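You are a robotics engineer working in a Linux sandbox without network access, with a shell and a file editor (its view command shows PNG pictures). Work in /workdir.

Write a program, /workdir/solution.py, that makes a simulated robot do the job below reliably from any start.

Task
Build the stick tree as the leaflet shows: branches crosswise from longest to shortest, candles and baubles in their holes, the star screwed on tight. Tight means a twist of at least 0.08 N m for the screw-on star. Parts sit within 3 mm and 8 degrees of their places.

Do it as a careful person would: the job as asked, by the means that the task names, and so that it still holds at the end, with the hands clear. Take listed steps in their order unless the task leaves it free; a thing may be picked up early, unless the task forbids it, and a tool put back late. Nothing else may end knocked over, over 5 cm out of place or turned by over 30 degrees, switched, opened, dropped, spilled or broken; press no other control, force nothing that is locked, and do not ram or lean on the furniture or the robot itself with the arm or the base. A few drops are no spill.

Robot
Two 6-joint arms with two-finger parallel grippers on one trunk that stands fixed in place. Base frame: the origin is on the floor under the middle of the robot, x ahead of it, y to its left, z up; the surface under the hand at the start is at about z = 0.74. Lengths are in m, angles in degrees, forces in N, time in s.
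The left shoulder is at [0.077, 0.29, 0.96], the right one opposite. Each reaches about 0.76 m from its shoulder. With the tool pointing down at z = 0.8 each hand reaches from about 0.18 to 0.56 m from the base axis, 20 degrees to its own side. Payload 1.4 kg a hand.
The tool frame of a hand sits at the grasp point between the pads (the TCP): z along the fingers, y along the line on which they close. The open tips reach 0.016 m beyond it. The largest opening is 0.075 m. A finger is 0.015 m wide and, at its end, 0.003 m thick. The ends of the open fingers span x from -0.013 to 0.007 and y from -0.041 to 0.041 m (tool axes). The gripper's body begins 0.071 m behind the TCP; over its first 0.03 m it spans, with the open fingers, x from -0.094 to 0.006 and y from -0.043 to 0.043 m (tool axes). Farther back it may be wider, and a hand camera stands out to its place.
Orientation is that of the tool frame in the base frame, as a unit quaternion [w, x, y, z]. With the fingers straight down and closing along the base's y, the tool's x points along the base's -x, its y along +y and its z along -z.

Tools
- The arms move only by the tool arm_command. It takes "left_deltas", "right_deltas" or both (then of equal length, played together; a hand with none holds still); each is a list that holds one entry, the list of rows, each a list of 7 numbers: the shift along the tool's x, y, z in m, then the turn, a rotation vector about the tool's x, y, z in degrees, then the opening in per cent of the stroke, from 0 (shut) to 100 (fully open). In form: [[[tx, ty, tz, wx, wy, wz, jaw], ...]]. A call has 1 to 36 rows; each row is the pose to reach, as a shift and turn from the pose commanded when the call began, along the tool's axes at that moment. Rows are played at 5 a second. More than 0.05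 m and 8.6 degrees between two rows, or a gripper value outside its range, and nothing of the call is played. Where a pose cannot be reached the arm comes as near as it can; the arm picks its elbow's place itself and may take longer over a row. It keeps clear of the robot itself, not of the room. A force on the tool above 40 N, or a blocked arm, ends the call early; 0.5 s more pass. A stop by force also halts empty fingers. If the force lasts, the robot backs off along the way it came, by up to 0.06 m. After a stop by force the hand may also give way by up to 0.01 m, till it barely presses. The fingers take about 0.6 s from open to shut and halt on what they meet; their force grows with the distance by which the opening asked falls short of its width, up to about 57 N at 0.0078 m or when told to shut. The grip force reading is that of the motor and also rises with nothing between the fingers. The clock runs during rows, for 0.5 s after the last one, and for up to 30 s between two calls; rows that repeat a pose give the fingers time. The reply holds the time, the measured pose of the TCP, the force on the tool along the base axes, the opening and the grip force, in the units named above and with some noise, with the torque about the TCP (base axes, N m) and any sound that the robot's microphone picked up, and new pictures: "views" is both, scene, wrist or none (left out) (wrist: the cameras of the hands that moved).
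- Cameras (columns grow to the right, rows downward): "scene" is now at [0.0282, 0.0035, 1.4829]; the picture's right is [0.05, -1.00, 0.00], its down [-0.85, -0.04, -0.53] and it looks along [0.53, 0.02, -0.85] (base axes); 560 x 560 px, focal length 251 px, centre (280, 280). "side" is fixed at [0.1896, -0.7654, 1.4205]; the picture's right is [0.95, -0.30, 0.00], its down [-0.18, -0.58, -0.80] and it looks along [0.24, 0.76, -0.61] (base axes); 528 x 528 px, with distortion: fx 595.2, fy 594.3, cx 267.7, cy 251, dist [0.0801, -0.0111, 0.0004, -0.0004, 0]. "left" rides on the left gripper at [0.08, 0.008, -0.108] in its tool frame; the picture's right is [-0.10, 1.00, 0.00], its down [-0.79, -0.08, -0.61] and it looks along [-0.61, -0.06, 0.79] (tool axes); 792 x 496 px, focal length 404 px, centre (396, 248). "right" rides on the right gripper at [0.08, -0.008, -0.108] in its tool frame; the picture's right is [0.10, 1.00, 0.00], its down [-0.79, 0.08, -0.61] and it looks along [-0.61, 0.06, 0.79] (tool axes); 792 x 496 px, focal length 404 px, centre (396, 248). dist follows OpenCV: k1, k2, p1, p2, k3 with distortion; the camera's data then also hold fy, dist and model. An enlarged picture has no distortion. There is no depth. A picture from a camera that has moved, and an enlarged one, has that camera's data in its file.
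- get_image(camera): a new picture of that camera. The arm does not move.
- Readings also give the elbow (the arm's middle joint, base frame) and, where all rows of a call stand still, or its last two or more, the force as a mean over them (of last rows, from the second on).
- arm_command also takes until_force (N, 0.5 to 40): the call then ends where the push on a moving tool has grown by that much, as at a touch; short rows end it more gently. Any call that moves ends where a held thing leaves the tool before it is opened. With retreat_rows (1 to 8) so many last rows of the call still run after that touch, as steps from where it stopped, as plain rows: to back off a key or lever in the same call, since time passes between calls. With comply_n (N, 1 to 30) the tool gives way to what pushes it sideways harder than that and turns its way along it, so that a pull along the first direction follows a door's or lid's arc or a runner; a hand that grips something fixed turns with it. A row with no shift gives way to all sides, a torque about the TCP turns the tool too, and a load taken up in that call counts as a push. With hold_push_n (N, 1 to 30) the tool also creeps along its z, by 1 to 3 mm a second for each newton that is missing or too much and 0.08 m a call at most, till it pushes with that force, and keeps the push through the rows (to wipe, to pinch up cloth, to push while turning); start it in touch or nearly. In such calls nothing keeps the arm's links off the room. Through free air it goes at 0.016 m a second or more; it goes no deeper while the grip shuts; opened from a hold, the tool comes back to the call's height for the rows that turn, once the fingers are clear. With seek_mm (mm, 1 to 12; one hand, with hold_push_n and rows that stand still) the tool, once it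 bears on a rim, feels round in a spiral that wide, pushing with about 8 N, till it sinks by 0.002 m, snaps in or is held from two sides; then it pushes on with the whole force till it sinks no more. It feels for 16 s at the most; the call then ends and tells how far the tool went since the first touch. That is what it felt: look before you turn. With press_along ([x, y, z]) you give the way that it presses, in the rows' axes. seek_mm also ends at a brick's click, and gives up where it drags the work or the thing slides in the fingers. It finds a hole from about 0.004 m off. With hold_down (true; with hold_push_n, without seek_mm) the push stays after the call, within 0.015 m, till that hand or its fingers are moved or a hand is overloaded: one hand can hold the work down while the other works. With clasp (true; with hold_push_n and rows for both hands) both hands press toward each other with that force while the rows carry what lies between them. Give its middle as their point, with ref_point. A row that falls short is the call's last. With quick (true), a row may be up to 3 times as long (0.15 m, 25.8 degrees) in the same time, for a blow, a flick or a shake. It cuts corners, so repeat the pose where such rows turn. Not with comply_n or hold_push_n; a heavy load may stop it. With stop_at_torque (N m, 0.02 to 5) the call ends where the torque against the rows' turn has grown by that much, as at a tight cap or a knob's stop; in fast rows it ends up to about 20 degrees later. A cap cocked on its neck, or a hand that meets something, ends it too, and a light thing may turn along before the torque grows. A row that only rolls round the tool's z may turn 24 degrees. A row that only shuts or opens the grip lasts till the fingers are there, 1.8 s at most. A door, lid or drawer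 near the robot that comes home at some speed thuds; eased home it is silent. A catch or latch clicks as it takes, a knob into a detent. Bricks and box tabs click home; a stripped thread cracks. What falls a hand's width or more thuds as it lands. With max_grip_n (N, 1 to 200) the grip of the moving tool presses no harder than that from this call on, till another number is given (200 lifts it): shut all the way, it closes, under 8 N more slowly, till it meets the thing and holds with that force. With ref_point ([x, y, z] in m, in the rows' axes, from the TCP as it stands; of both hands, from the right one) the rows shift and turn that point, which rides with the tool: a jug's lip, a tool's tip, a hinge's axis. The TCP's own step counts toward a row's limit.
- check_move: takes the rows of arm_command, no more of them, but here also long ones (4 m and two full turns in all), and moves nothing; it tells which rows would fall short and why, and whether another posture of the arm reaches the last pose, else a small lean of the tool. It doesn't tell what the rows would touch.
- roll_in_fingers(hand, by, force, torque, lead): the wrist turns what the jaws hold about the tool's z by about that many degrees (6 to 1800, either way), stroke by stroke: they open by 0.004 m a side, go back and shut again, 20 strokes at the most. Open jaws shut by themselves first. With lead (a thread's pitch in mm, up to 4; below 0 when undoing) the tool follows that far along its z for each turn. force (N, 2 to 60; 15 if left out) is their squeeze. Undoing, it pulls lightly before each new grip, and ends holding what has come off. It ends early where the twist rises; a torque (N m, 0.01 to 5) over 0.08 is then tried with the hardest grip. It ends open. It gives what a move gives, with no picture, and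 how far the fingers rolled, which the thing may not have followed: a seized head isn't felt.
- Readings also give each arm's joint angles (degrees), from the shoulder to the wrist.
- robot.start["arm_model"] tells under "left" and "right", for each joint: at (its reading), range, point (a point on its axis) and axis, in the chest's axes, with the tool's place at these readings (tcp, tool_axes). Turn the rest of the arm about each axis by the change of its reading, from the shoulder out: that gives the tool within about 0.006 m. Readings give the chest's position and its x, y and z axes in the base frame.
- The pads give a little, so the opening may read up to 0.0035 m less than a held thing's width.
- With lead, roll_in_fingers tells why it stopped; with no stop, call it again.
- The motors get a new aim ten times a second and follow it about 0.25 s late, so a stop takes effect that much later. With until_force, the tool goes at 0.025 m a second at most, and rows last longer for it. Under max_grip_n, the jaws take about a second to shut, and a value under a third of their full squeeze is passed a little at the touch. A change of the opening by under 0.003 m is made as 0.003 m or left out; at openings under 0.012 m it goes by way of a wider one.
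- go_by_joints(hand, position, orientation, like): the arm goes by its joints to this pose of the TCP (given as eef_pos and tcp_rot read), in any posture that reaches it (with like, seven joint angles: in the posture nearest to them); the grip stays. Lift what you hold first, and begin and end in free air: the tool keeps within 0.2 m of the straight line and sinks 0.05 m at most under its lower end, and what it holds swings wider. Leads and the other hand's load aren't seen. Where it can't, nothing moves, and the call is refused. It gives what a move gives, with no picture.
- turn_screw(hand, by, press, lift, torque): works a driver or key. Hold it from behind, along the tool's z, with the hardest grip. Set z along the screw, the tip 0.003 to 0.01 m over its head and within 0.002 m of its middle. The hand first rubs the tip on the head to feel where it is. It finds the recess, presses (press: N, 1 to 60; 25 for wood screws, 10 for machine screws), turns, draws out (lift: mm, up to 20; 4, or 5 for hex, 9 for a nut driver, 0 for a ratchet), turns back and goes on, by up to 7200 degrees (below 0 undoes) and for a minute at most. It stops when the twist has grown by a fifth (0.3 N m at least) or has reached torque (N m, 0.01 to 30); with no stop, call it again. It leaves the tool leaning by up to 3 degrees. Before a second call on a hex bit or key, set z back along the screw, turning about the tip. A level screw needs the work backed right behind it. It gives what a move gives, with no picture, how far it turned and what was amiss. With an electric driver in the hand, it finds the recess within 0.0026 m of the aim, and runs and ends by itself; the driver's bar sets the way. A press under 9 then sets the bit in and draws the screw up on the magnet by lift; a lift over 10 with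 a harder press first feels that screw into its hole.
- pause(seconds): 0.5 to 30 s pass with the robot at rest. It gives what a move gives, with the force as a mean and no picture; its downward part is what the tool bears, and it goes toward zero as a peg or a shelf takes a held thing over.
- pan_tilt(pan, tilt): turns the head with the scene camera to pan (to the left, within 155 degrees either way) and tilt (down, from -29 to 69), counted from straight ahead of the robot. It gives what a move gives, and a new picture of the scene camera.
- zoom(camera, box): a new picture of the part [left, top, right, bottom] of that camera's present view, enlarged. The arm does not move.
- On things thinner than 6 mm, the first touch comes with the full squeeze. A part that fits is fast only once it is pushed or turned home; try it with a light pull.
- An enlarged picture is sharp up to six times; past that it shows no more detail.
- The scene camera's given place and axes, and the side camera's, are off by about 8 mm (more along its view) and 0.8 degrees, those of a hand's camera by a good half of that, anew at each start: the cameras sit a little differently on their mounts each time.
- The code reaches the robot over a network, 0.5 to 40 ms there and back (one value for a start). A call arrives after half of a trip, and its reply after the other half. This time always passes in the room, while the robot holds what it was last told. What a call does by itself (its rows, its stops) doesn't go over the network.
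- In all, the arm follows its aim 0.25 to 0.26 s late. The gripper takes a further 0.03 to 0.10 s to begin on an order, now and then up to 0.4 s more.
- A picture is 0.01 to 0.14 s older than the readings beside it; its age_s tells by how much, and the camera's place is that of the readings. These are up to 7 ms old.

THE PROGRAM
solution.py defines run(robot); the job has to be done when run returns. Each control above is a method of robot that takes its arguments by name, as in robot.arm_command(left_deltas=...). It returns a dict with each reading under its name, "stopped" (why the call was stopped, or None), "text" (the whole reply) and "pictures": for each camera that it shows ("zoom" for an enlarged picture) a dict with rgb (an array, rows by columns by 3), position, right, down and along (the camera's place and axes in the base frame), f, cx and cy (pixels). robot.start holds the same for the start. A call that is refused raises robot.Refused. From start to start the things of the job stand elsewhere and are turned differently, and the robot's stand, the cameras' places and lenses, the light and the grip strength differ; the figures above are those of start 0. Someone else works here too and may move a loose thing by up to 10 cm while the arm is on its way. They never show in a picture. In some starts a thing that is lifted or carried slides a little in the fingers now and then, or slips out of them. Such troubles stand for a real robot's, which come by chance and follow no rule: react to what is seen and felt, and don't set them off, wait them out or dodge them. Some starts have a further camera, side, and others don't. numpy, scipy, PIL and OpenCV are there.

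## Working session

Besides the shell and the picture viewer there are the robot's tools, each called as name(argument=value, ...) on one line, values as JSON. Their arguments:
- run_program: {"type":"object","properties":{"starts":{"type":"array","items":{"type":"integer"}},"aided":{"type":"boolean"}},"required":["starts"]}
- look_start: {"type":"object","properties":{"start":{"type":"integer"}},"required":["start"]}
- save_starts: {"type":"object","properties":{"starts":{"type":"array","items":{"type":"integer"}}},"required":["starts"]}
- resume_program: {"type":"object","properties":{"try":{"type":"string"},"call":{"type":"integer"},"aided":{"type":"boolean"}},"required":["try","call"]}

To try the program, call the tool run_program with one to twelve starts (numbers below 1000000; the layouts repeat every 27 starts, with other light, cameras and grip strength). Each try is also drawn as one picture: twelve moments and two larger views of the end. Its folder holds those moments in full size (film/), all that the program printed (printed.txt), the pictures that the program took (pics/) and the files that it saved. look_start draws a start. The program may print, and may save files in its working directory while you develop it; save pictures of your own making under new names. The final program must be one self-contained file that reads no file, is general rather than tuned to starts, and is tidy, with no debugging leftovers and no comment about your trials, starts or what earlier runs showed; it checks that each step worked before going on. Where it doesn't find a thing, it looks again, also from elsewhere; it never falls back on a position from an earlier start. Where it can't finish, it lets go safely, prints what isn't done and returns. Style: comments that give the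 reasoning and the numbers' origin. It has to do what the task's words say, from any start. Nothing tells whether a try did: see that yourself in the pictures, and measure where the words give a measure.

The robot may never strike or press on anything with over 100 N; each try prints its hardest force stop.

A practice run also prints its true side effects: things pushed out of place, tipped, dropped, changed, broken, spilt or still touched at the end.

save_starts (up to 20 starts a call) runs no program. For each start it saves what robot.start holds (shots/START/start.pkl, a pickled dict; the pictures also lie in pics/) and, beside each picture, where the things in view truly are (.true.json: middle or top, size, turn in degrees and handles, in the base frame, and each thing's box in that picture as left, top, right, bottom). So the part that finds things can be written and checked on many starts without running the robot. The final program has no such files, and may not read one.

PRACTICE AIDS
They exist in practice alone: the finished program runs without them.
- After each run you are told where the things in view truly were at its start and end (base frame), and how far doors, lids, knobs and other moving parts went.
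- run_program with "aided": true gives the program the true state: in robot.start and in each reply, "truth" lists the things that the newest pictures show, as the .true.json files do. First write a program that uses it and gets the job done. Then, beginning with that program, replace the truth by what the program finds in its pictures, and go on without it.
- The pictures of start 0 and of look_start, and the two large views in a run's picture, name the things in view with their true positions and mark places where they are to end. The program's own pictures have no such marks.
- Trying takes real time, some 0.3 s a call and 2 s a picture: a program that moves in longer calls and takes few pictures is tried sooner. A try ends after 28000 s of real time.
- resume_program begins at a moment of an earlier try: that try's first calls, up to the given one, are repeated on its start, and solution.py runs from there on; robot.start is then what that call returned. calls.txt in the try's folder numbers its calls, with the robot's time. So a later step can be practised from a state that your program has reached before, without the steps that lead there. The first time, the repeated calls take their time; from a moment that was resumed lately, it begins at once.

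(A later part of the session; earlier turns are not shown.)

run_program(starts=[39,45,58,63,70,67,75,59,73,79,55,78], aided=true)

```text
start 39: the program ran to its end; ended at 1869 s after 1070 calls; force stops 0; side effects: none; picture: runs/031_start39/film.png
truly, at the start (base frame, m): square trunk rod middle [0.574, 0.075, 0.855], turned -90.0 degrees; tree branch middle [0.314, 0.001, 0.759], turned 77.0 degrees; tree branch middle [0.509, -0.262, 0.759], turned -90.0 degrees; tree branch middle [0.389, -0.262, 0.759], turned -90.0 degrees; tree branch middle [0.474, 0.391, 0.759], turned 74.0 degrees; tree branch middle [0.33, 0.223, 0.759], turned -118.0 degrees; tree branch middle [0.282, -0.309, 0.759], turned 59.0 degrees; tree branch middle [0.304, -0.188, 0.759], turned -159.0 degrees; tree branch middle [0.546, 0.409, 0.757], turned -80.0 degrees; wooden candle middle [0.572, 0.165, 0.783], turned -90.0 degrees; wooden candle middle [0.572, -0.165, 0.783], turned -90.0 degrees; wooden candle middle [0.572, 0.22, 0.783], turned -90.0 degrees; wooden candle middle [0.572, -0.22, 0.783], turned -90.0 degrees; wooden bauble middle [0.363, 0.382, 0.764], turned -115.0 degrees; wooden bauble middle [0.445, -0.115, 0.764], turned 172.0 degrees; wooden bauble middle [0.532, 0.029, 0.764], turned 145.0 degrees
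truly, at the end (base frame, m): square trunk rod middle [0.448, 0.0, 0.875], turned -92.0 degrees; tree branch middle [0.448, 0.0, 0.819], turned 90.0 degrees; tree branch middle [0.448, 0.0, 0.839], turned 180.0 degrees; tree branch middle [0.448, 0.0, 0.859], turned -92.0 degrees; tree branch middle [0.448, 0.0, 0.879], turned -3.0 degrees; tree branch middle [0.448, 0.0, 0.899], turned -93.0 degrees; tree branch middle [0.448, 0.0, 0.919], turned -3.0 degrees; tree branch middle [0.447, 0.0, 0.939], turned -93.0 degrees; tree branch middle [0.447, 0.0, 0.959], turned 177.0 degrees; wooden candle middle [0.448, -0.113, 0.848], turned -68.0 degrees; wooden candle middle [0.549, -0.001, 0.868], turned -15.0 degrees; wooden candle middle [0.447, 0.114, 0.848], turned -164.0 degrees; wooden candle middle [0.346, 0.001, 0.868], turned -110.0 degrees; wooden bauble middle [0.499, -0.003, 0.931], turned -158.0 degrees; wooden bauble middle [0.445, -0.063, 0.911], turned -141.0 degrees; wooden bauble middle [0.451, 0.064, 0.911], turned 125.0 degrees
DONE

start 45: the program ran to its end; ended at 1625 s after 955 calls; force stops 0; side effects: none; picture: runs/031_start45/film.png
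truly, at the start (base frame, m): square trunk rod middle [0.624, 0.025, 0.855], turned -90.0 degrees; tree branch middle [0.499, 0.212, 0.759], turned -90.0 degrees; tree branch middle [0.559, -0.312, 0.759], turned -90.0 degrees; tree branch middle [0.439, -0.312, 0.759], turned -90.0 degrees; tree branch middle [0.559, 0.212, 0.759], turned -90.0 degrees; tree branch middle [0.36, 0.05, 0.759], turned 131.0 degrees; tree branch middle [0.331, -0.172, 0.759], turned 123.0 degrees; tree branch middle [0.346, -0.295, 0.759], turned 7.0 degrees; tree branch middle [0.388, 0.176, 0.759], turned -57.0 degrees; wooden candle middle [0.622, 0.115, 0.783], turned -90.0 degrees; wooden candle middle [0.622, -0.215, 0.783], turned -90.0 degrees; wooden candle middle [0.622, 0.17, 0.783], turned -90.0 degrees; wooden candle middle [0.622, -0.27, 0.783], turned -90.0 degrees; wooden bauble middle [0.45, 0.085, 0.764], turned -122.0 degrees; wooden bauble middle [0.611, -0.18, 0.764], turned 83.0 degrees; wooden bauble middle [0.418, 0.322, 0.764], turned 50.0 degrees
truly, at the end (base frame, m): square trunk rod middle [0.498, -0.049, 0.875], turned -92.0 degrees; tree branch middle [0.498, -0.049, 0.819], turned -89.0 degrees; tree branch middle [0.499, -0.049, 0.839], turned 0.0 degrees; tree branch middle [0.498, -0.049, 0.859], turned 88.0 degrees; tree branch middle [0.498, -0.049, 0.879], turned -2.0 degrees; tree branch middle [0.498, -0.049, 0.899], turned 87.0 degrees; tree branch middle [0.498, -0.049, 0.919], turned 177.0 degrees; tree branch middle [0.498, -0.049, 0.939], turned -93.0 degrees; tree branch middle [0.498, -0.049, 0.959], turned -3.0 degrees; wooden candle middle [0.501, -0.163, 0.848], turned -69.0 degrees; wooden candle middle [0.6, -0.05, 0.868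], turned -25.0 degrees; wooden candle middle [0.496, 0.065, 0.848], turned -166.0 degrees; wooden candle middle [0.397, -0.048, 0.868], turned -89.0 degrees; wooden bauble middle [0.447, -0.046, 0.931], turned -107.0 degrees; wooden bauble middle [0.496, -0.113, 0.911], turned 106.0 degrees; wooden bauble middle [0.502, 0.015, 0.911], turned -30.0 degrees
DONE

start 58: the program ran to its end; ended at 1790 s after 999 calls; force stops 0; side effects: none; picture: runs/031_start58/film.png
truly, at the start (base frame, m): square trunk rod middle [0.574, 0.125, 0.855], turned -90.0 degrees; tree branch middle [0.449, 0.312, 0.759], turned -90.0 degrees; tree branch middle [0.525, -0.16, 0.759], turned 83.0 degrees; tree branch middle [0.433, -0.21, 0.759], turned -107.0 degrees; tree branch middle [0.366, 0.369, 0.759], turned 77.0 degrees; tree branch middle [0.29, 0.124, 0.759], turned -54.0 degrees; tree branch middle [0.313, -0.149, 0.759], turned -88.0 degrees; tree branch middle [0.264, -0.014, 0.755], turned -85.0 degrees; tree branch middle [0.485, 0.138, 0.759], turned -178.0 degrees; wooden candle middle [0.572, 0.215, 0.783], turned -90.0 degrees; wooden candle middle [0.572, -0.115, 0.783], turned -90.0 degrees; wooden candle middle [0.572, 0.27, 0.783], turned -90.0 degrees; wooden candle middle [0.572, -0.17, 0.783], turned -90.0 degrees; wooden bauble middle [0.501, 0.2, 0.764], turned -147.0 degrees; wooden bauble middle [0.604, -0.163, 0.755], turned 72.0 degrees; wooden bauble middle [0.547, 0.167, 0.764], turned -171.0 degrees
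truly, at the end (base frame, m): square trunk rod middle [0.448, 0.051, 0.875], turned -93.0 degrees; tree branch middle [0.448, 0.051, 0.819], turned -90.0 degrees; tree branch middle [0.448, 0.05, 0.839], turned 0.0 degrees; tree branch middle [0.448, 0.051, 0.859], turned -92.0 degrees; tree branch middle [0.448, 0.051, 0.879], turned -2.0 degrees; tree branch middle [0.448, 0.051, 0.899], turned -92.0 degrees; tree branch middle [0.448, 0.051, 0.919], turned 178.0 degrees; tree branch middle [0.448, 0.051, 0.939], turned -93.0 degrees; tree branch middle [0.448, 0.051, 0.959], turned 177.0 degrees; wooden candle middle [0.347, 0.051, 0.868], turned -75.0 degrees; wooden candle middle [0.449, 0.165, 0.848], turned -178.0 degrees; wooden candle middle [0.55, 0.05, 0.868], turned 164.0 degrees; wooden candle middle [0.447, -0.063, 0.848], turned -10.0 degrees; wooden bauble middle [0.451, 0.115, 0.911], turned -177.0 degrees; wooden bauble middle [0.445, -0.013, 0.911], turned 159.0 degrees; wooden bauble middle [0.397, 0.053, 0.931], turned -137.0 degrees
DONE

start 63: the program ran to its end; ended at 1997 s after 1083 calls; force stops 0; side effects: none; picture: runs/031_start63/film.png
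truly, at the start (base frame, m): square trunk rod middle [0.574, 0.025, 0.855], turned -90.0 degrees; tree branch middle [0.427, 0.317, 0.759], turned 87.0 degrees; tree branch middle [0.515, -0.27, 0.759], turned 94.0 degrees; tree branch middle [0.389, -0.312, 0.759], turned -90.0 degrees; tree branch middle [0.509, 0.212, 0.759], turned -90.0 degrees; tree branch middle [0.303, 0.277, 0.759], turned 84.0 degrees; tree branch middle [0.449, -0.312, 0.759], turned -90.0 degrees; tree branch middle [0.306, -0.32, 0.759], turned -161.0 degrees; tree branch middle [0.308, 0.03, 0.759], turned 59.0 degrees; wooden candle middle [0.572, 0.115, 0.783], turned -90.0 degrees; wooden candle middle [0.572, -0.215, 0.783], turned -90.0 degrees; wooden candle middle [0.572, 0.17, 0.783], turned -90.0 degrees; wooden candle middle [0.572, -0.27, 0.783], turned -90.0 degrees; wooden bauble middle [0.536, -0.091, 0.764], turned 45.0 degrees; wooden bauble middle [0.65, -0.388, 0.748], turned -104.0 degrees; wooden bauble middle [0.381, 0.255, 0.764], turned -115.0 degrees
truly, at the end (base frame, m): square trunk rod middle [0.448, -0.05, 0.875], turned -92.0 degrees; tree branch middle [0.448, -0.05, 0.819], turned -89.0 degrees; tree branch middle [0.448, -0.05, 0.839], turned 0.0 degrees; tree branch middle [0.448, -0.05, 0.859], turned -92.0 degrees; tree branch middle [0.448, -0.05, 0.879], turned -2.0 degrees; tree branch middle [0.448, -0.05, 0.899], turned 87.0 degrees; tree branch middle [0.448, -0.05, 0.919], turned 177.0 degrees; tree branch middle [0.448, -0.05, 0.939], turned 87.0 degrees; tree branch middle [0.448, -0.05, 0.959], turned -3.0 degrees; wooden candle middle [0.449, -0.164, 0.848], turned -7.0 degrees; wooden candle middle [0.346, -0.05, 0.868], turned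 -108.0 degrees; wooden candle middle [0.447, 0.064, 0.848], turned -163.0 degrees; wooden candle middle [0.55, -0.05, 0.868], turned 7.0 degrees; wooden bauble middle [0.445, -0.114, 0.911], turned 52.0 degrees; wooden bauble middle [0.451, 0.014, 0.911], turned 139.0 degrees; wooden bauble middle [0.499, -0.052, 0.931], turned -82.0 degrees
DONE

start 70: the program ran to its end; ended at 2164 s after 1205 calls; force stops 0; side effects: none; picture: runs/031_start70/film.png
truly, at the start (base frame, m): square trunk rod middle [0.574, 0.125, 0.855], turned -90.0 degrees; tree branch middle [0.449, 0.312, 0.759], turned -90.0 degrees; tree branch middle [0.509, -0.212, 0.759], turned -90.0 degrees; tree branch middle [0.389, -0.212, 0.759], turned -90.0 degrees; tree branch middle [0.509, 0.312, 0.759], turned -90.0 degrees; tree branch middle [0.382, 0.297, 0.759], turned -99.0 degrees; tree branch middle [0.449, -0.212, 0.759], turned -90.0 degrees; tree branch middle [0.26, -0.12, 0.75], turned -90.0 degrees; tree branch middle [0.286, 0.174, 0.759], turned 127.0 degrees; wooden candle middle [0.572, 0.215, 0.783], turned -90.0 degrees; wooden candle middle [0.572, -0.115, 0.783], turned -90.0 degrees; wooden candle middle [0.572, 0.27, 0.783], turned -90.0 degrees; wooden candle middle [0.572, -0.17, 0.783], turned -90.0 degrees; wooden bauble middle [0.361, 0.14, 0.764], turned 105.0 degrees; wooden bauble middle [0.556, -0.262, 0.766], turned -123.0 degrees; wooden bauble middle [0.537, 0.17, 0.764], turned -117.0 degrees
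truly, at the end (base frame, m): square trunk rod middle [0.449, 0.049, 0.875], turned -91.0 degrees; tree branch middle [0.45, 0.049, 0.819], turned 89.0 degrees; tree branch middle [0.449, 0.049, 0.839], turned 178.0 degrees; tree branch middle [0.449, 0.049, 0.859], turned -92.0 degrees; tree branch middle [0.449, 0.049, 0.879], turned -2.0 degrees; tree branch middle [0.448, 0.049, 0.899], turned 88.0 degrees; tree branch middle [0.448, 0.049, 0.919], turned 178.0 degrees; tree branch middle [0.448, 0.049, 0.939], turned -91.0 degrees; tree branch middle [0.448, 0.049, 0.959], turned 176.0 degrees; wooden candle middle [0.348, 0.052, 0.868], turned -81.0 degrees; wooden candle middle [0.451, 0.163, 0.848], turned -179.0 degrees; wooden candle middle [0.551, 0.046, 0.868], turned 174.0 degrees; wooden candle middle [0.448, -0.065, 0.848], turned -20.0 degrees; wooden bauble middle [0.396, 0.051, 0.931], turned 131.0 degrees; wooden bauble middle [0.5, 0.047, 0.931], turned -164.0 degrees; wooden bauble middle [0.451, 0.113, 0.911], turned -69.0 degrees
FAILED the bauble is not to be seen 16

start 67: the program ran to its end; ended at 1819 s after 958 calls; force stops 0; side effects: none; picture: runs/031_start67/film.png
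truly, at the start (base frame, m): square trunk rod middle [0.524, 0.075, 0.855], turned -90.0 degrees; tree branch middle [0.359, 0.383, 0.759], turned -178.0 degrees; tree branch middle [0.454, -0.118, 0.759], turned 3.0 degrees; tree branch middle [0.339, -0.262, 0.759], turned -90.0 degrees; tree branch middle [0.459, 0.262, 0.759], turned -90.0 degrees; tree branch middle [0.278, 0.138, 0.759], turned -50.0 degrees; tree branch middle [0.399, -0.262, 0.759], turned -90.0 degrees; tree branch middle [0.284, -0.107, 0.759], turned 106.0 degrees; tree branch middle [0.27, -0.001, 0.759], turned 84.0 degrees; wooden candle middle [0.522, 0.165, 0.783], turned -90.0 degrees; wooden candle middle [0.522, -0.165, 0.783], turned -90.0 degrees; wooden candle middle [0.522, 0.22, 0.783], turned -90.0 degrees; wooden candle middle [0.522, -0.22, 0.783], turned -90.0 degrees; wooden bauble middle [0.352, 0.256, 0.764], turned 81.0 degrees; wooden bauble middle [0.5, -0.263, 0.764], turned 105.0 degrees; wooden bauble middle [0.396, 0.281, 0.764], turned 14.0 degrees
truly, at the end (base frame, m): square trunk rod middle [0.4, 0.0, 0.875], turned -92.0 degrees; tree branch middle [0.4, 0.0, 0.819], turned 91.0 degrees; tree branch middle [0.4, 0.0, 0.839], turned -3.0 degrees; tree branch middle [0.4, 0.0, 0.859], turned -93.0 degrees; tree branch middle [0.4, 0.0, 0.879], turned -3.0 degrees; tree branch middle [0.4, -0.001, 0.899], turned -90.0 degrees; tree branch middle [0.4, -0.001, 0.919], turned 178.0 degrees; tree branch middle [0.4, -0.001, 0.939], turned 88.0 degrees; tree branch middle [0.4, -0.001, 0.959], turned 178.0 degrees; wooden candle middle [0.299, 0.005, 0.868], turned -84.0 degrees; wooden candle middle [0.402, -0.114, 0.848], turned -16.0 degrees; wooden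 candle middle [0.502, -0.005, 0.868], turned -168.0 degrees; wooden candle middle [0.398, 0.114, 0.848], turned -106.0 degrees; wooden bauble middle [0.4, 0.063, 0.911], turned 20.0 degrees; wooden bauble middle [0.4, -0.065, 0.911], turned -163.0 degrees; wooden bauble middle [0.349, 0.001, 0.931], turned 10.0 degrees
DONE

start 75: the program ran to its end; ended at 1784 s after 974 calls; force stops 0; side effects: none; picture: runs/031_start75/film.png
truly, at the start (base frame, m): square trunk rod middle [0.524, -0.025, 0.855], turned -90.0 degrees; tree branch middle [0.399, 0.162, 0.759], turned -90.0 degrees; tree branch middle [0.46, -0.383, 0.759], turned -91.0 degrees; tree branch middle [0.339, -0.362, 0.759], turned -90.0 degrees; tree branch middle [0.459, 0.162, 0.759], turned -90.0 degrees; tree branch middle [0.264, -0.052, 0.759], turned 111.0 degrees; tree branch middle [0.231, -0.308, 0.759], turned 66.0 degrees; tree branch middle [0.234, -0.43, 0.759], turned -150.0 degrees; tree branch middle [0.306, 0.268, 0.759], turned 40.0 degrees; wooden candle middle [0.522, 0.065, 0.783], turned -90.0 degrees; wooden candle middle [0.522, -0.265, 0.783], turned -90.0 degrees; wooden candle middle [0.522, 0.12, 0.783], turned -90.0 degrees; wooden candle middle [0.522, -0.32, 0.783], turned -90.0 degrees; wooden bauble middle [0.46, 0.0, 0.764], turned 125.0 degrees; wooden bauble middle [0.557, -0.359, 0.755], turned 108.0 degrees; wooden bauble middle [0.4, -0.004, 0.764], turned -137.0 degrees
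truly, at the end (base frame, m): square trunk rod middle [0.398, -0.099, 0.875], turned -92.0 degrees; tree branch middle [0.398, -0.099, 0.819], turned -90.0 degrees; tree branch middle [0.398, -0.099, 0.839], turned -3.0 degrees; tree branch middle [0.398, -0.099, 0.859], turned 87.0 degrees; tree branch middle [0.398, -0.099, 0.879], turned 176.0 degrees; tree branch middle [0.397, -0.099, 0.899], turned 89.0 degrees; tree branch middle [0.397, -0.099, 0.919], turned 178.0 degrees; tree branch middle [0.397, -0.099, 0.939], turned 88.0 degrees; tree branch middle [0.397, -0.099, 0.959], turned -2.0 degrees; wooden candle middle [0.399, -0.213, 0.848], turned -2.0 degrees; wooden candle middle [0.296, -0.094, 0.868], turned -78.0 degrees; wooden candle middle [0.397, 0.015, 0.848], turned -159.0 degrees; wooden candle middle [0.499, -0.104, 0.868], turned -78.0 degrees; wooden bauble middle [0.396, -0.163, 0.911], turned 68.0 degrees; wooden bauble middle [0.346, -0.097, 0.931], turned 114.0 degrees; wooden bauble middle [0.398, -0.035, 0.911], turned 164.0 degrees
DONE

start 59: the program ran to its end; ended at 1668 s after 925 calls; force stops 0; side effects: none; picture: runs/031_start59/film.png
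truly, at the start (base frame, m): square trunk rod middle [0.524, 0.125, 0.855], turned -90.0 degrees; tree branch middle [0.399, 0.312, 0.759], turned -90.0 degrees; tree branch middle [0.459, -0.212, 0.759], turned -90.0 degrees; tree branch middle [0.339, -0.212, 0.759], turned -90.0 degrees; tree branch middle [0.459, 0.279, 0.759], turned 91.0 degrees; tree branch middle [0.334, 0.344, 0.759], turned -83.0 degrees; tree branch middle [0.399, -0.212, 0.759], turned -90.0 degrees; tree branch middle [0.257, -0.153, 0.759], turned -72.0 degrees; tree branch middle [0.267, 0.111, 0.759], turned -177.0 degrees; wooden candle middle [0.522, 0.215, 0.783], turned -90.0 degrees; wooden candle middle [0.522, -0.115, 0.783], turned -90.0 degrees; wooden candle middle [0.522, 0.27, 0.783], turned -90.0 degrees; wooden candle middle [0.522, -0.17, 0.783], turned -90.0 degrees; wooden bauble middle [0.499, 0.073, 0.764], turned 15.0 degrees; wooden bauble middle [0.482, -0.061, 0.764], turned -119.0 degrees; wooden bauble middle [0.357, 0.144, 0.764], turned -157.0 degrees
truly, at the end (base frame, m): square trunk rod middle [0.399, 0.051, 0.875], turned -92.0 degrees; tree branch middle [0.399, 0.051, 0.819], turned 90.0 degrees; tree branch middle [0.399, 0.051, 0.839], turned 176.0 degrees; tree branch middle [0.399, 0.051, 0.859], turned -94.0 degrees; tree branch middle [0.399, 0.051, 0.879], turned 176.0 degrees; tree branch middle [0.399, 0.051, 0.899], turned 88.0 degrees; tree branch middle [0.399, 0.051, 0.919], turned 177.0 degrees; tree branch middle [0.399, 0.051, 0.939], turned -93.0 degrees; tree branch middle [0.399, 0.051, 0.959], turned 176.0 degrees; wooden candle middle [0.5, 0.044, 0.868], turned -171.0 degrees; wooden candle middle [0.399, 0.165, 0.848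], turned 164.0 degrees; wooden candle middle [0.298, 0.058, 0.868], turned -100.0 degrees; wooden candle middle [0.399, -0.063, 0.848], turned -18.0 degrees; wooden bauble middle [0.396, -0.013, 0.911], turned 40.0 degrees; wooden bauble middle [0.348, 0.055, 0.931], turned 163.0 degrees; wooden bauble middle [0.402, 0.116, 0.911], turned -167.0 degrees
DONE

start 73: the program ran to its end; ended at 1714 s after 989 calls; force stops 0; side effects: none; picture: runs/031_start73/film.png
truly, at the start (base frame, m): square trunk rod middle [0.624, 0.075, 0.855], turned -90.0 degrees; tree branch middle [0.499, 0.262, 0.759], turned -90.0 degrees; tree branch middle [0.559, -0.262, 0.759], turned -90.0 degrees; tree branch middle [0.32, -0.199, 0.756], turned 93.0 degrees; tree branch middle [0.559, 0.262, 0.759], turned -90.0 degrees; tree branch middle [0.314, 0.208, 0.756], turned -101.0 degrees; tree branch middle [0.457, -0.286, 0.759], turned -97.0 degrees; tree branch middle [0.379, -0.262, 0.759], turned -90.0 degrees; tree branch middle [0.401, 0.33, 0.759], turned 31.0 degrees; wooden candle middle [0.622, 0.165, 0.783], turned -90.0 degrees; wooden candle middle [0.622, -0.165, 0.783], turned -90.0 degrees; wooden candle middle [0.622, 0.22, 0.783], turned -90.0 degrees; wooden candle middle [0.622, -0.22, 0.783], turned -90.0 degrees; wooden bauble middle [0.617, 0.03, 0.764], turned 42.0 degrees; wooden bauble middle [0.52, -0.105, 0.764], turned 101.0 degrees; wooden bauble middle [0.395, 0.255, 0.764], turned -69.0 degrees
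truly, at the end (base frame, m): square trunk rod middle [0.499, 0.0, 0.875], turned -92.0 degrees; tree branch middle [0.499, 0.0, 0.819], turned -89.0 degrees; tree branch middle [0.499, 0.0, 0.839], turned 180.0 degrees; tree branch middle [0.499, 0.0, 0.859], turned 88.0 degrees; tree branch middle [0.499, 0.0, 0.879], turned -2.0 degrees; tree branch middle [0.499, 0.0, 0.899], turned -92.0 degrees; tree branch middle [0.499, 0.0, 0.919], turned 178.0 degrees; tree branch middle [0.499, 0.0, 0.939], turned -92.0 degrees; tree branch middle [0.499, 0.0, 0.959], turned -3.0 degrees; wooden candle middle [0.601, -0.001, 0.868], turned -162.0 degrees; wooden candle middle [0.502, -0.114, 0.848], turned -17.0 degrees; wooden candle middle [0.497, 0.114, 0.848], turned -167.0 degrees; wooden candle middle [0.398, 0.0, 0.868], turned -100.0 degrees; wooden bauble middle [0.502, 0.064, 0.911], turned -39.0 degrees; wooden bauble middle [0.496, -0.064, 0.911], turned 163.0 degrees; wooden bauble middle [0.448, 0.002, 0.931], turned -76.0 degrees
DONE

start 79: the program crashed; ended at 11 s after 10 calls; force stops 0; side effects: none; picture: runs/031_start79/film.png
truly, at the start (base frame, m): square trunk rod middle [0.624, 0.025, 0.855], turned -90.0 degrees; tree branch middle [0.499, 0.212, 0.759], turned -90.0 degrees; tree branch middle [0.559, -0.312, 0.759], turned -90.0 degrees; tree branch middle [0.439, -0.312, 0.759], turned -90.0 degrees; tree branch middle [0.569, 0.328, 0.759], turned -92.0 degrees; tree branch middle [0.369, 0.096, 0.759], turned -133.0 degrees; tree branch middle [0.347, -0.178, 0.759], turned -94.0 degrees; tree branch middle [0.379, -0.312, 0.759], turned -90.0 degrees; tree branch middle [0.395, 0.241, 0.759], turned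 142.0 degrees; wooden candle middle [0.622, 0.115, 0.783], turned -90.0 degrees; wooden candle middle [0.622, -0.215, 0.783], turned -90.0 degrees; wooden candle middle [0.622, 0.17, 0.783], turned -90.0 degrees; wooden candle middle [0.622, -0.27, 0.783], turned -90.0 degrees; wooden bauble middle [0.416, -0.015, 0.764], turned 171.0 degrees; wooden bauble middle [0.487, -0.334, 0.764], turned 12.0 degrees; wooden bauble middle [0.51, 0.058, 0.764], turned -82.0 degrees
truly, at the end (base frame, m): square trunk rod middle [0.624, 0.025, 0.855], turned -90.0 degrees; tree branch middle [0.499, 0.212, 0.759], turned -90.0 degrees; tree branch middle [0.559, -0.312, 0.759], turned -90.0 degrees; tree branch middle [0.439, -0.312, 0.759], turned -90.0 degrees; tree branch middle [0.569, 0.328, 0.759], turned -92.0 degrees; tree branch middle [0.369, 0.096, 0.759], turned -133.0 degrees; tree branch middle [0.347, -0.178, 0.759], turned -94.0 degrees; tree branch middle [0.379, -0.312, 0.759], turned -90.0 degrees; tree branch middle [0.395, 0.241, 0.759], turned 142.0 degrees; wooden candle middle [0.622, 0.115, 0.783], turned -90.0 degrees; wooden candle middle [0.622, -0.215, 0.783], turned -90.0 degrees; wooden candle middle [0.622, 0.17, 0.783], turned -90.0 degrees; wooden candle middle [0.622, -0.27, 0.783], turned -90.0 degrees; wooden bauble middle [0.416, -0.015, 0.764], turned 171.0 degrees; wooden bauble middle [0.487, -0.334, 0.764], turned 12.0 degrees; wooden bauble middle [0.51, 0.058, 0.764], turned -82.0 degrees
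Traceback (most recent call last):
  File "solution.py", line 3026, in run
    job.wake()
    ~~~~~~~~^^
  File "solution.py", line 2077, in wake
    raise Trouble("the tree's foot is not to be seen")
<run_path>.Trouble: the tree's foot is not to be seen

During handling of the above exception, another exception occurred:

Traceback (most recent call last):
  File "solution.py", line 3031, in run
    print('FAILED', trouble, len(job.bench.built))
                                 ^^^^^^^^^^^^^^^
AttributeError: 'NoneType' object has no attribute 'built'

During handling of the above exception, another exception occurred:

Traceback (most recent call last):
  File "solution.py", line 3035, in run
    DEV.say(traceback.format_exc()); print('CRASH', traceback.format_exc()[-90:], len(job.bench.built))
                                                                                      ^^^^^^^^^^^^^^^
AttributeError: 'NoneType' object has no attribute 'built'

start 55: the program ran to its end; ended at 2242 s after 1154 calls; force stops 0; side effects: none; picture: runs/031_start55/film.png
truly, at the start (base frame, m): square trunk rod middle [0.574, 0.075, 0.855], turned -90.0 degrees; tree branch middle [0.443, 0.39, 0.759], turned -3.0 degrees; tree branch middle [0.509, -0.262, 0.759], turned -90.0 degrees; tree branch middle [0.417, -0.302, 0.759], turned -110.0 degrees; tree branch middle [0.509, 0.262, 0.759], turned -90.0 degrees; tree branch middle [0.318, 0.266, 0.759], turned 100.0 degrees; tree branch middle [0.286, -0.019, 0.759], turned -122.0 degrees; tree branch middle [0.309, -0.202, 0.759], turned -104.0 degrees; tree branch middle [0.402, 0.208, 0.759], turned 94.0 degrees; wooden candle middle [0.572, 0.165, 0.783], turned -90.0 degrees; wooden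 candle middle [0.572, -0.165, 0.783], turned -90.0 degrees; wooden candle middle [0.572, 0.22, 0.783], turned -90.0 degrees; wooden candle middle [0.572, -0.22, 0.783], turned -90.0 degrees; wooden bauble middle [0.448, 0.231, 0.764], turned -134.0 degrees; wooden bauble middle [0.572, -0.275, 0.766], turned -90.0 degrees; wooden bauble middle [0.349, 0.152, 0.764], turned 174.0 degrees
truly, at the end (base frame, m): square trunk rod middle [0.451, 0.001, 0.875], turned -91.0 degrees; tree branch middle [0.45, 0.001, 0.819], turned -89.0 degrees; tree branch middle [0.451, 0.001, 0.839], turned 180.0 degrees; tree branch middle [0.451, 0.001, 0.859], turned -91.0 degrees; tree branch middle [0.451, 0.001, 0.879], turned -2.0 degrees; tree branch middle [0.451, 0.001, 0.899], turned 88.0 degrees; tree branch middle [0.451, 0.001, 0.919], turned 178.0 degrees; tree branch middle [0.451, 0.001, 0.939], turned -93.0 degrees; tree branch middle [0.451, 0.001, 0.959], turned 177.0 degrees; wooden candle middle [0.553, 0.001, 0.868], turned 164.0 degrees; wooden candle middle [0.453, -0.113, 0.848], turned -15.0 degrees; wooden candle middle [0.448, 0.115, 0.848], turned -165.0 degrees; wooden candle middle [0.349, 0.001, 0.868], turned -99.0 degrees; wooden bauble middle [0.502, -0.001, 0.931], turned 166.0 degrees; wooden bauble middle [0.449, -0.063, 0.911], turned 0.0 degrees; wooden bauble middle [0.454, 0.065, 0.911], turned 132.0 degrees
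DONE

start 78: the program ran to its end; ended at 1902 s after 1006 calls; force stops 0; side effects: none; picture: runs/031_start78/film.png
truly, at the start (base frame, m): square trunk rod middle [0.574, 0.125, 0.855], turned -90.0 degrees; tree branch middle [0.449, 0.312, 0.759], turned -90.0 degrees; tree branch middle [0.509, -0.212, 0.759], turned -90.0 degrees; tree branch middle [0.305, -0.024, 0.759], turned 60.0 degrees; tree branch middle [0.516, 0.374, 0.759], turned -96.0 degrees; tree branch middle [0.327, 0.256, 0.759], turned 92.0 degrees; tree branch middle [0.449, -0.212, 0.759], turned -90.0 degrees; tree branch middle [0.336, -0.248, 0.759], turned -110.0 degrees; tree branch middle [0.371, 0.427, 0.759], turned 173.0 degrees; wooden candle middle [0.572, 0.215, 0.783], turned -90.0 degrees; wooden candle middle [0.572, -0.115, 0.783], turned -90.0 degrees; wooden candle middle [0.572, 0.27, 0.783], turned -90.0 degrees; wooden candle middle [0.572, -0.17, 0.783], turned -90.0 degrees; wooden bauble middle [0.276, 0.203, 0.754], turned -105.0 degrees; wooden bauble middle [0.523, -0.063, 0.764], turned 33.0 degrees; wooden bauble middle [0.483, 0.147, 0.764], turned -43.0 degrees
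truly, at the end (base frame, m): square trunk rod middle [0.448, 0.05, 0.875], turned -92.0 degrees; tree branch middle [0.448, 0.05, 0.819], turned 90.0 degrees; tree branch middle [0.448, 0.05, 0.839], turned 179.0 degrees; tree branch middle [0.448, 0.05, 0.859], turned 87.0 degrees; tree branch middle [0.448, 0.05, 0.879], turned 177.0 degrees; tree branch middle [0.448, 0.05, 0.899], turned 88.0 degrees; tree branch middle [0.448, 0.05, 0.919], turned 177.0 degrees; tree branch middle [0.448, 0.05, 0.939], turned -93.0 degrees; tree branch middle [0.448, 0.05, 0.959], turned 177.0 degrees; wooden candle middle [0.347, 0.051, 0.868], turned -68.0 degrees; wooden candle middle [0.449, 0.164, 0.848], turned -162.0 degrees; wooden candle middle [0.55, 0.049, 0.868], turned -179.0 degrees; wooden candle middle [0.447, -0.064, 0.848], turned -16.0 degrees; wooden bauble middle [0.5, 0.047, 0.931], turned -142.0 degrees; wooden bauble middle [0.45, 0.114, 0.911], turned -52.0 degrees; wooden bauble middle [0.446, -0.014, 0.911], turned 35.0 degrees
DONE
```

```bash
cd /workdir; ls src runs | tail -60; wc -l src/*.py; tail -5 tmp/sim2_200.txt
```

```text
029_start38
029_start44
029_start46
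029_start47
029_start51
029_start52
030_start33
030_start34
030_start35
030_start40
030_start41
030_start42
030_start43
030_start48
030_start49
030_start53
030_start54
030_start57
031_start39
031_start45
031_start55
031_start58
031_start59
031_start63
031_start67
031_start70
031_start73
031_start75
031_start78
031_start79

src:
arm.py
body.py
devlog.py
eye.py
fit.py
handle.py
head.py
job.py
kin.py
parts.py
plan.py
rig.py
scout.py
shapes.py
survey.py
x1.py
x2.py
x3.py
x4.py
x5.py
x6.py
x7.py
x8.py
x9.py
x_base.py
xa.py
xb.py
xc.py
   239 src/arm.py
   173 src/body.py
    59 src/devlog.py
    26 src/eye.py
   262 src/fit.py
   286 src/handle.py
    14 src/head.py
   455 src/job.py
   167 src/kin.py
   159 src/parts.py
   190 src/plan.py
   293 src/rig.py
   160 src/scout.py
   176 src/shapes.py
   332 src/survey.py
    22 src/x1.py
    38 src/x2.py
    65 src/x3.py
    13 src/x4.py
    25 src/x5.py
     9 src/x6.py
    38 src/x7.py
    29 src/x8.py
    48 src/x9.py
    27 src/x_base.py
    16 src/xa.py
    23 src/xb.py
    18 src/xc.py
  3362 total
22 [0.45 0.05] ok mv:baubleR !b3 !b7 9:5 13:6 !bauble 15:5 !star 30 s (8)
23 [0.35 0.05] FAIL there is no way to take the candle [[0.151, 0.218, -0.003, 22]] mv:b3 mv:baubleR !b3 mv:b3 !b4 mv:b7 mv:b8 !candle 93 s (24)
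24 [0.45 0.05] FAIL there is no way to take the bauble [[-0.159, 0.157, -0.005, -165]] mv:b3 !b3 !b8 9:5 !candle 11:5 13:7 77 s (16)
25 [ 0.5  -0.05] FAIL there is no way to take the candle [[0.033, 0.233, 0.006, -36], [0.06, -0.093, 0.006, -62]] mv:baubleR !b3 !candle 9:7 !candle !candle 32 s (8)
26 [ 0.45 -0.05] ok !candle 9:5 !candle 11:8 mv:candle mv:candle mv:candle mv:candle 12:6 13:6 17:14 271 s (160)
```

```bash
cd /workdir; grep -H -E "TROUBLE|FAILED|DONE" runs/031_*/dev.txt | cut -c1-220
```

```text
runs/031_start39/dev.txt:[699] TROUBLE the star slipped out of the fingers
runs/031_start55/dev.txt:[238] TROUBLE the branch 5 is not where it was
runs/031_start55/dev.txt:[488] TROUBLE the bauble sits badly in the fingers
runs/031_start55/dev.txt:[502] TROUBLE the bauble sits badly in the fingers
runs/031_start55/dev.txt:[529] TROUBLE the bauble has slid in the fingers
runs/031_start55/dev.txt:[581] TROUBLE the bauble sits badly in the fingers
runs/031_start55/dev.txt:[606] TROUBLE the bauble sits badly in the fingers
runs/031_start63/dev.txt:[212] TROUBLE the branch 5 is not where it was
runs/031_start63/dev.txt:[282] TROUBLE the branch 7 sits badly in the fingers
runs/031_start63/dev.txt:[497] TROUBLE the bauble sits badly in the fingers
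runs/031_start63/dev.txt:[661] TROUBLE the bauble has slid in the fingers
runs/031_start67/dev.txt:[421] TROUBLE the branch 8 is not where it was
runs/031_start70/dev.txt:[629] TROUBLE the bauble does not find its hole
runs/031_start70/dev.txt:[725] TROUBLE a straight way is out of the left arm's reach
runs/031_start70/dev.txt:[820] TROUBLE the bauble is not where it was
runs/031_start70/dev.txt:[861] TROUBLE the bauble is not to be seen
runs/031_start70/dev.txt:[917] TROUBLE the bauble is not to be seen
runs/031_start70/dev.txt:[976] TROUBLE the bauble is not to be seen
runs/031_start70/dev.txt:[1035] TROUBLE the bauble is not to be seen
runs/031_start70/dev.txt:[1063] TROUBLE the bauble is not to be seen
runs/031_start70/dev.txt:[1089] TROUBLE the bauble is not to be seen
runs/031_start70/dev.txt:[1145] TROUBLE the bauble is not to be seen
runs/031_start70/dev.txt:[1203] TROUBLE the bauble is not to be seen
runs/031_start73/dev.txt:[389] TROUBLE the candle sits badly in the fingers
runs/031_start78/dev.txt:[521] TROUBLE the bauble is not where it was
runs/031_start79/dev.txt:    print('FAILED', trouble, len(job.bench.built))
```

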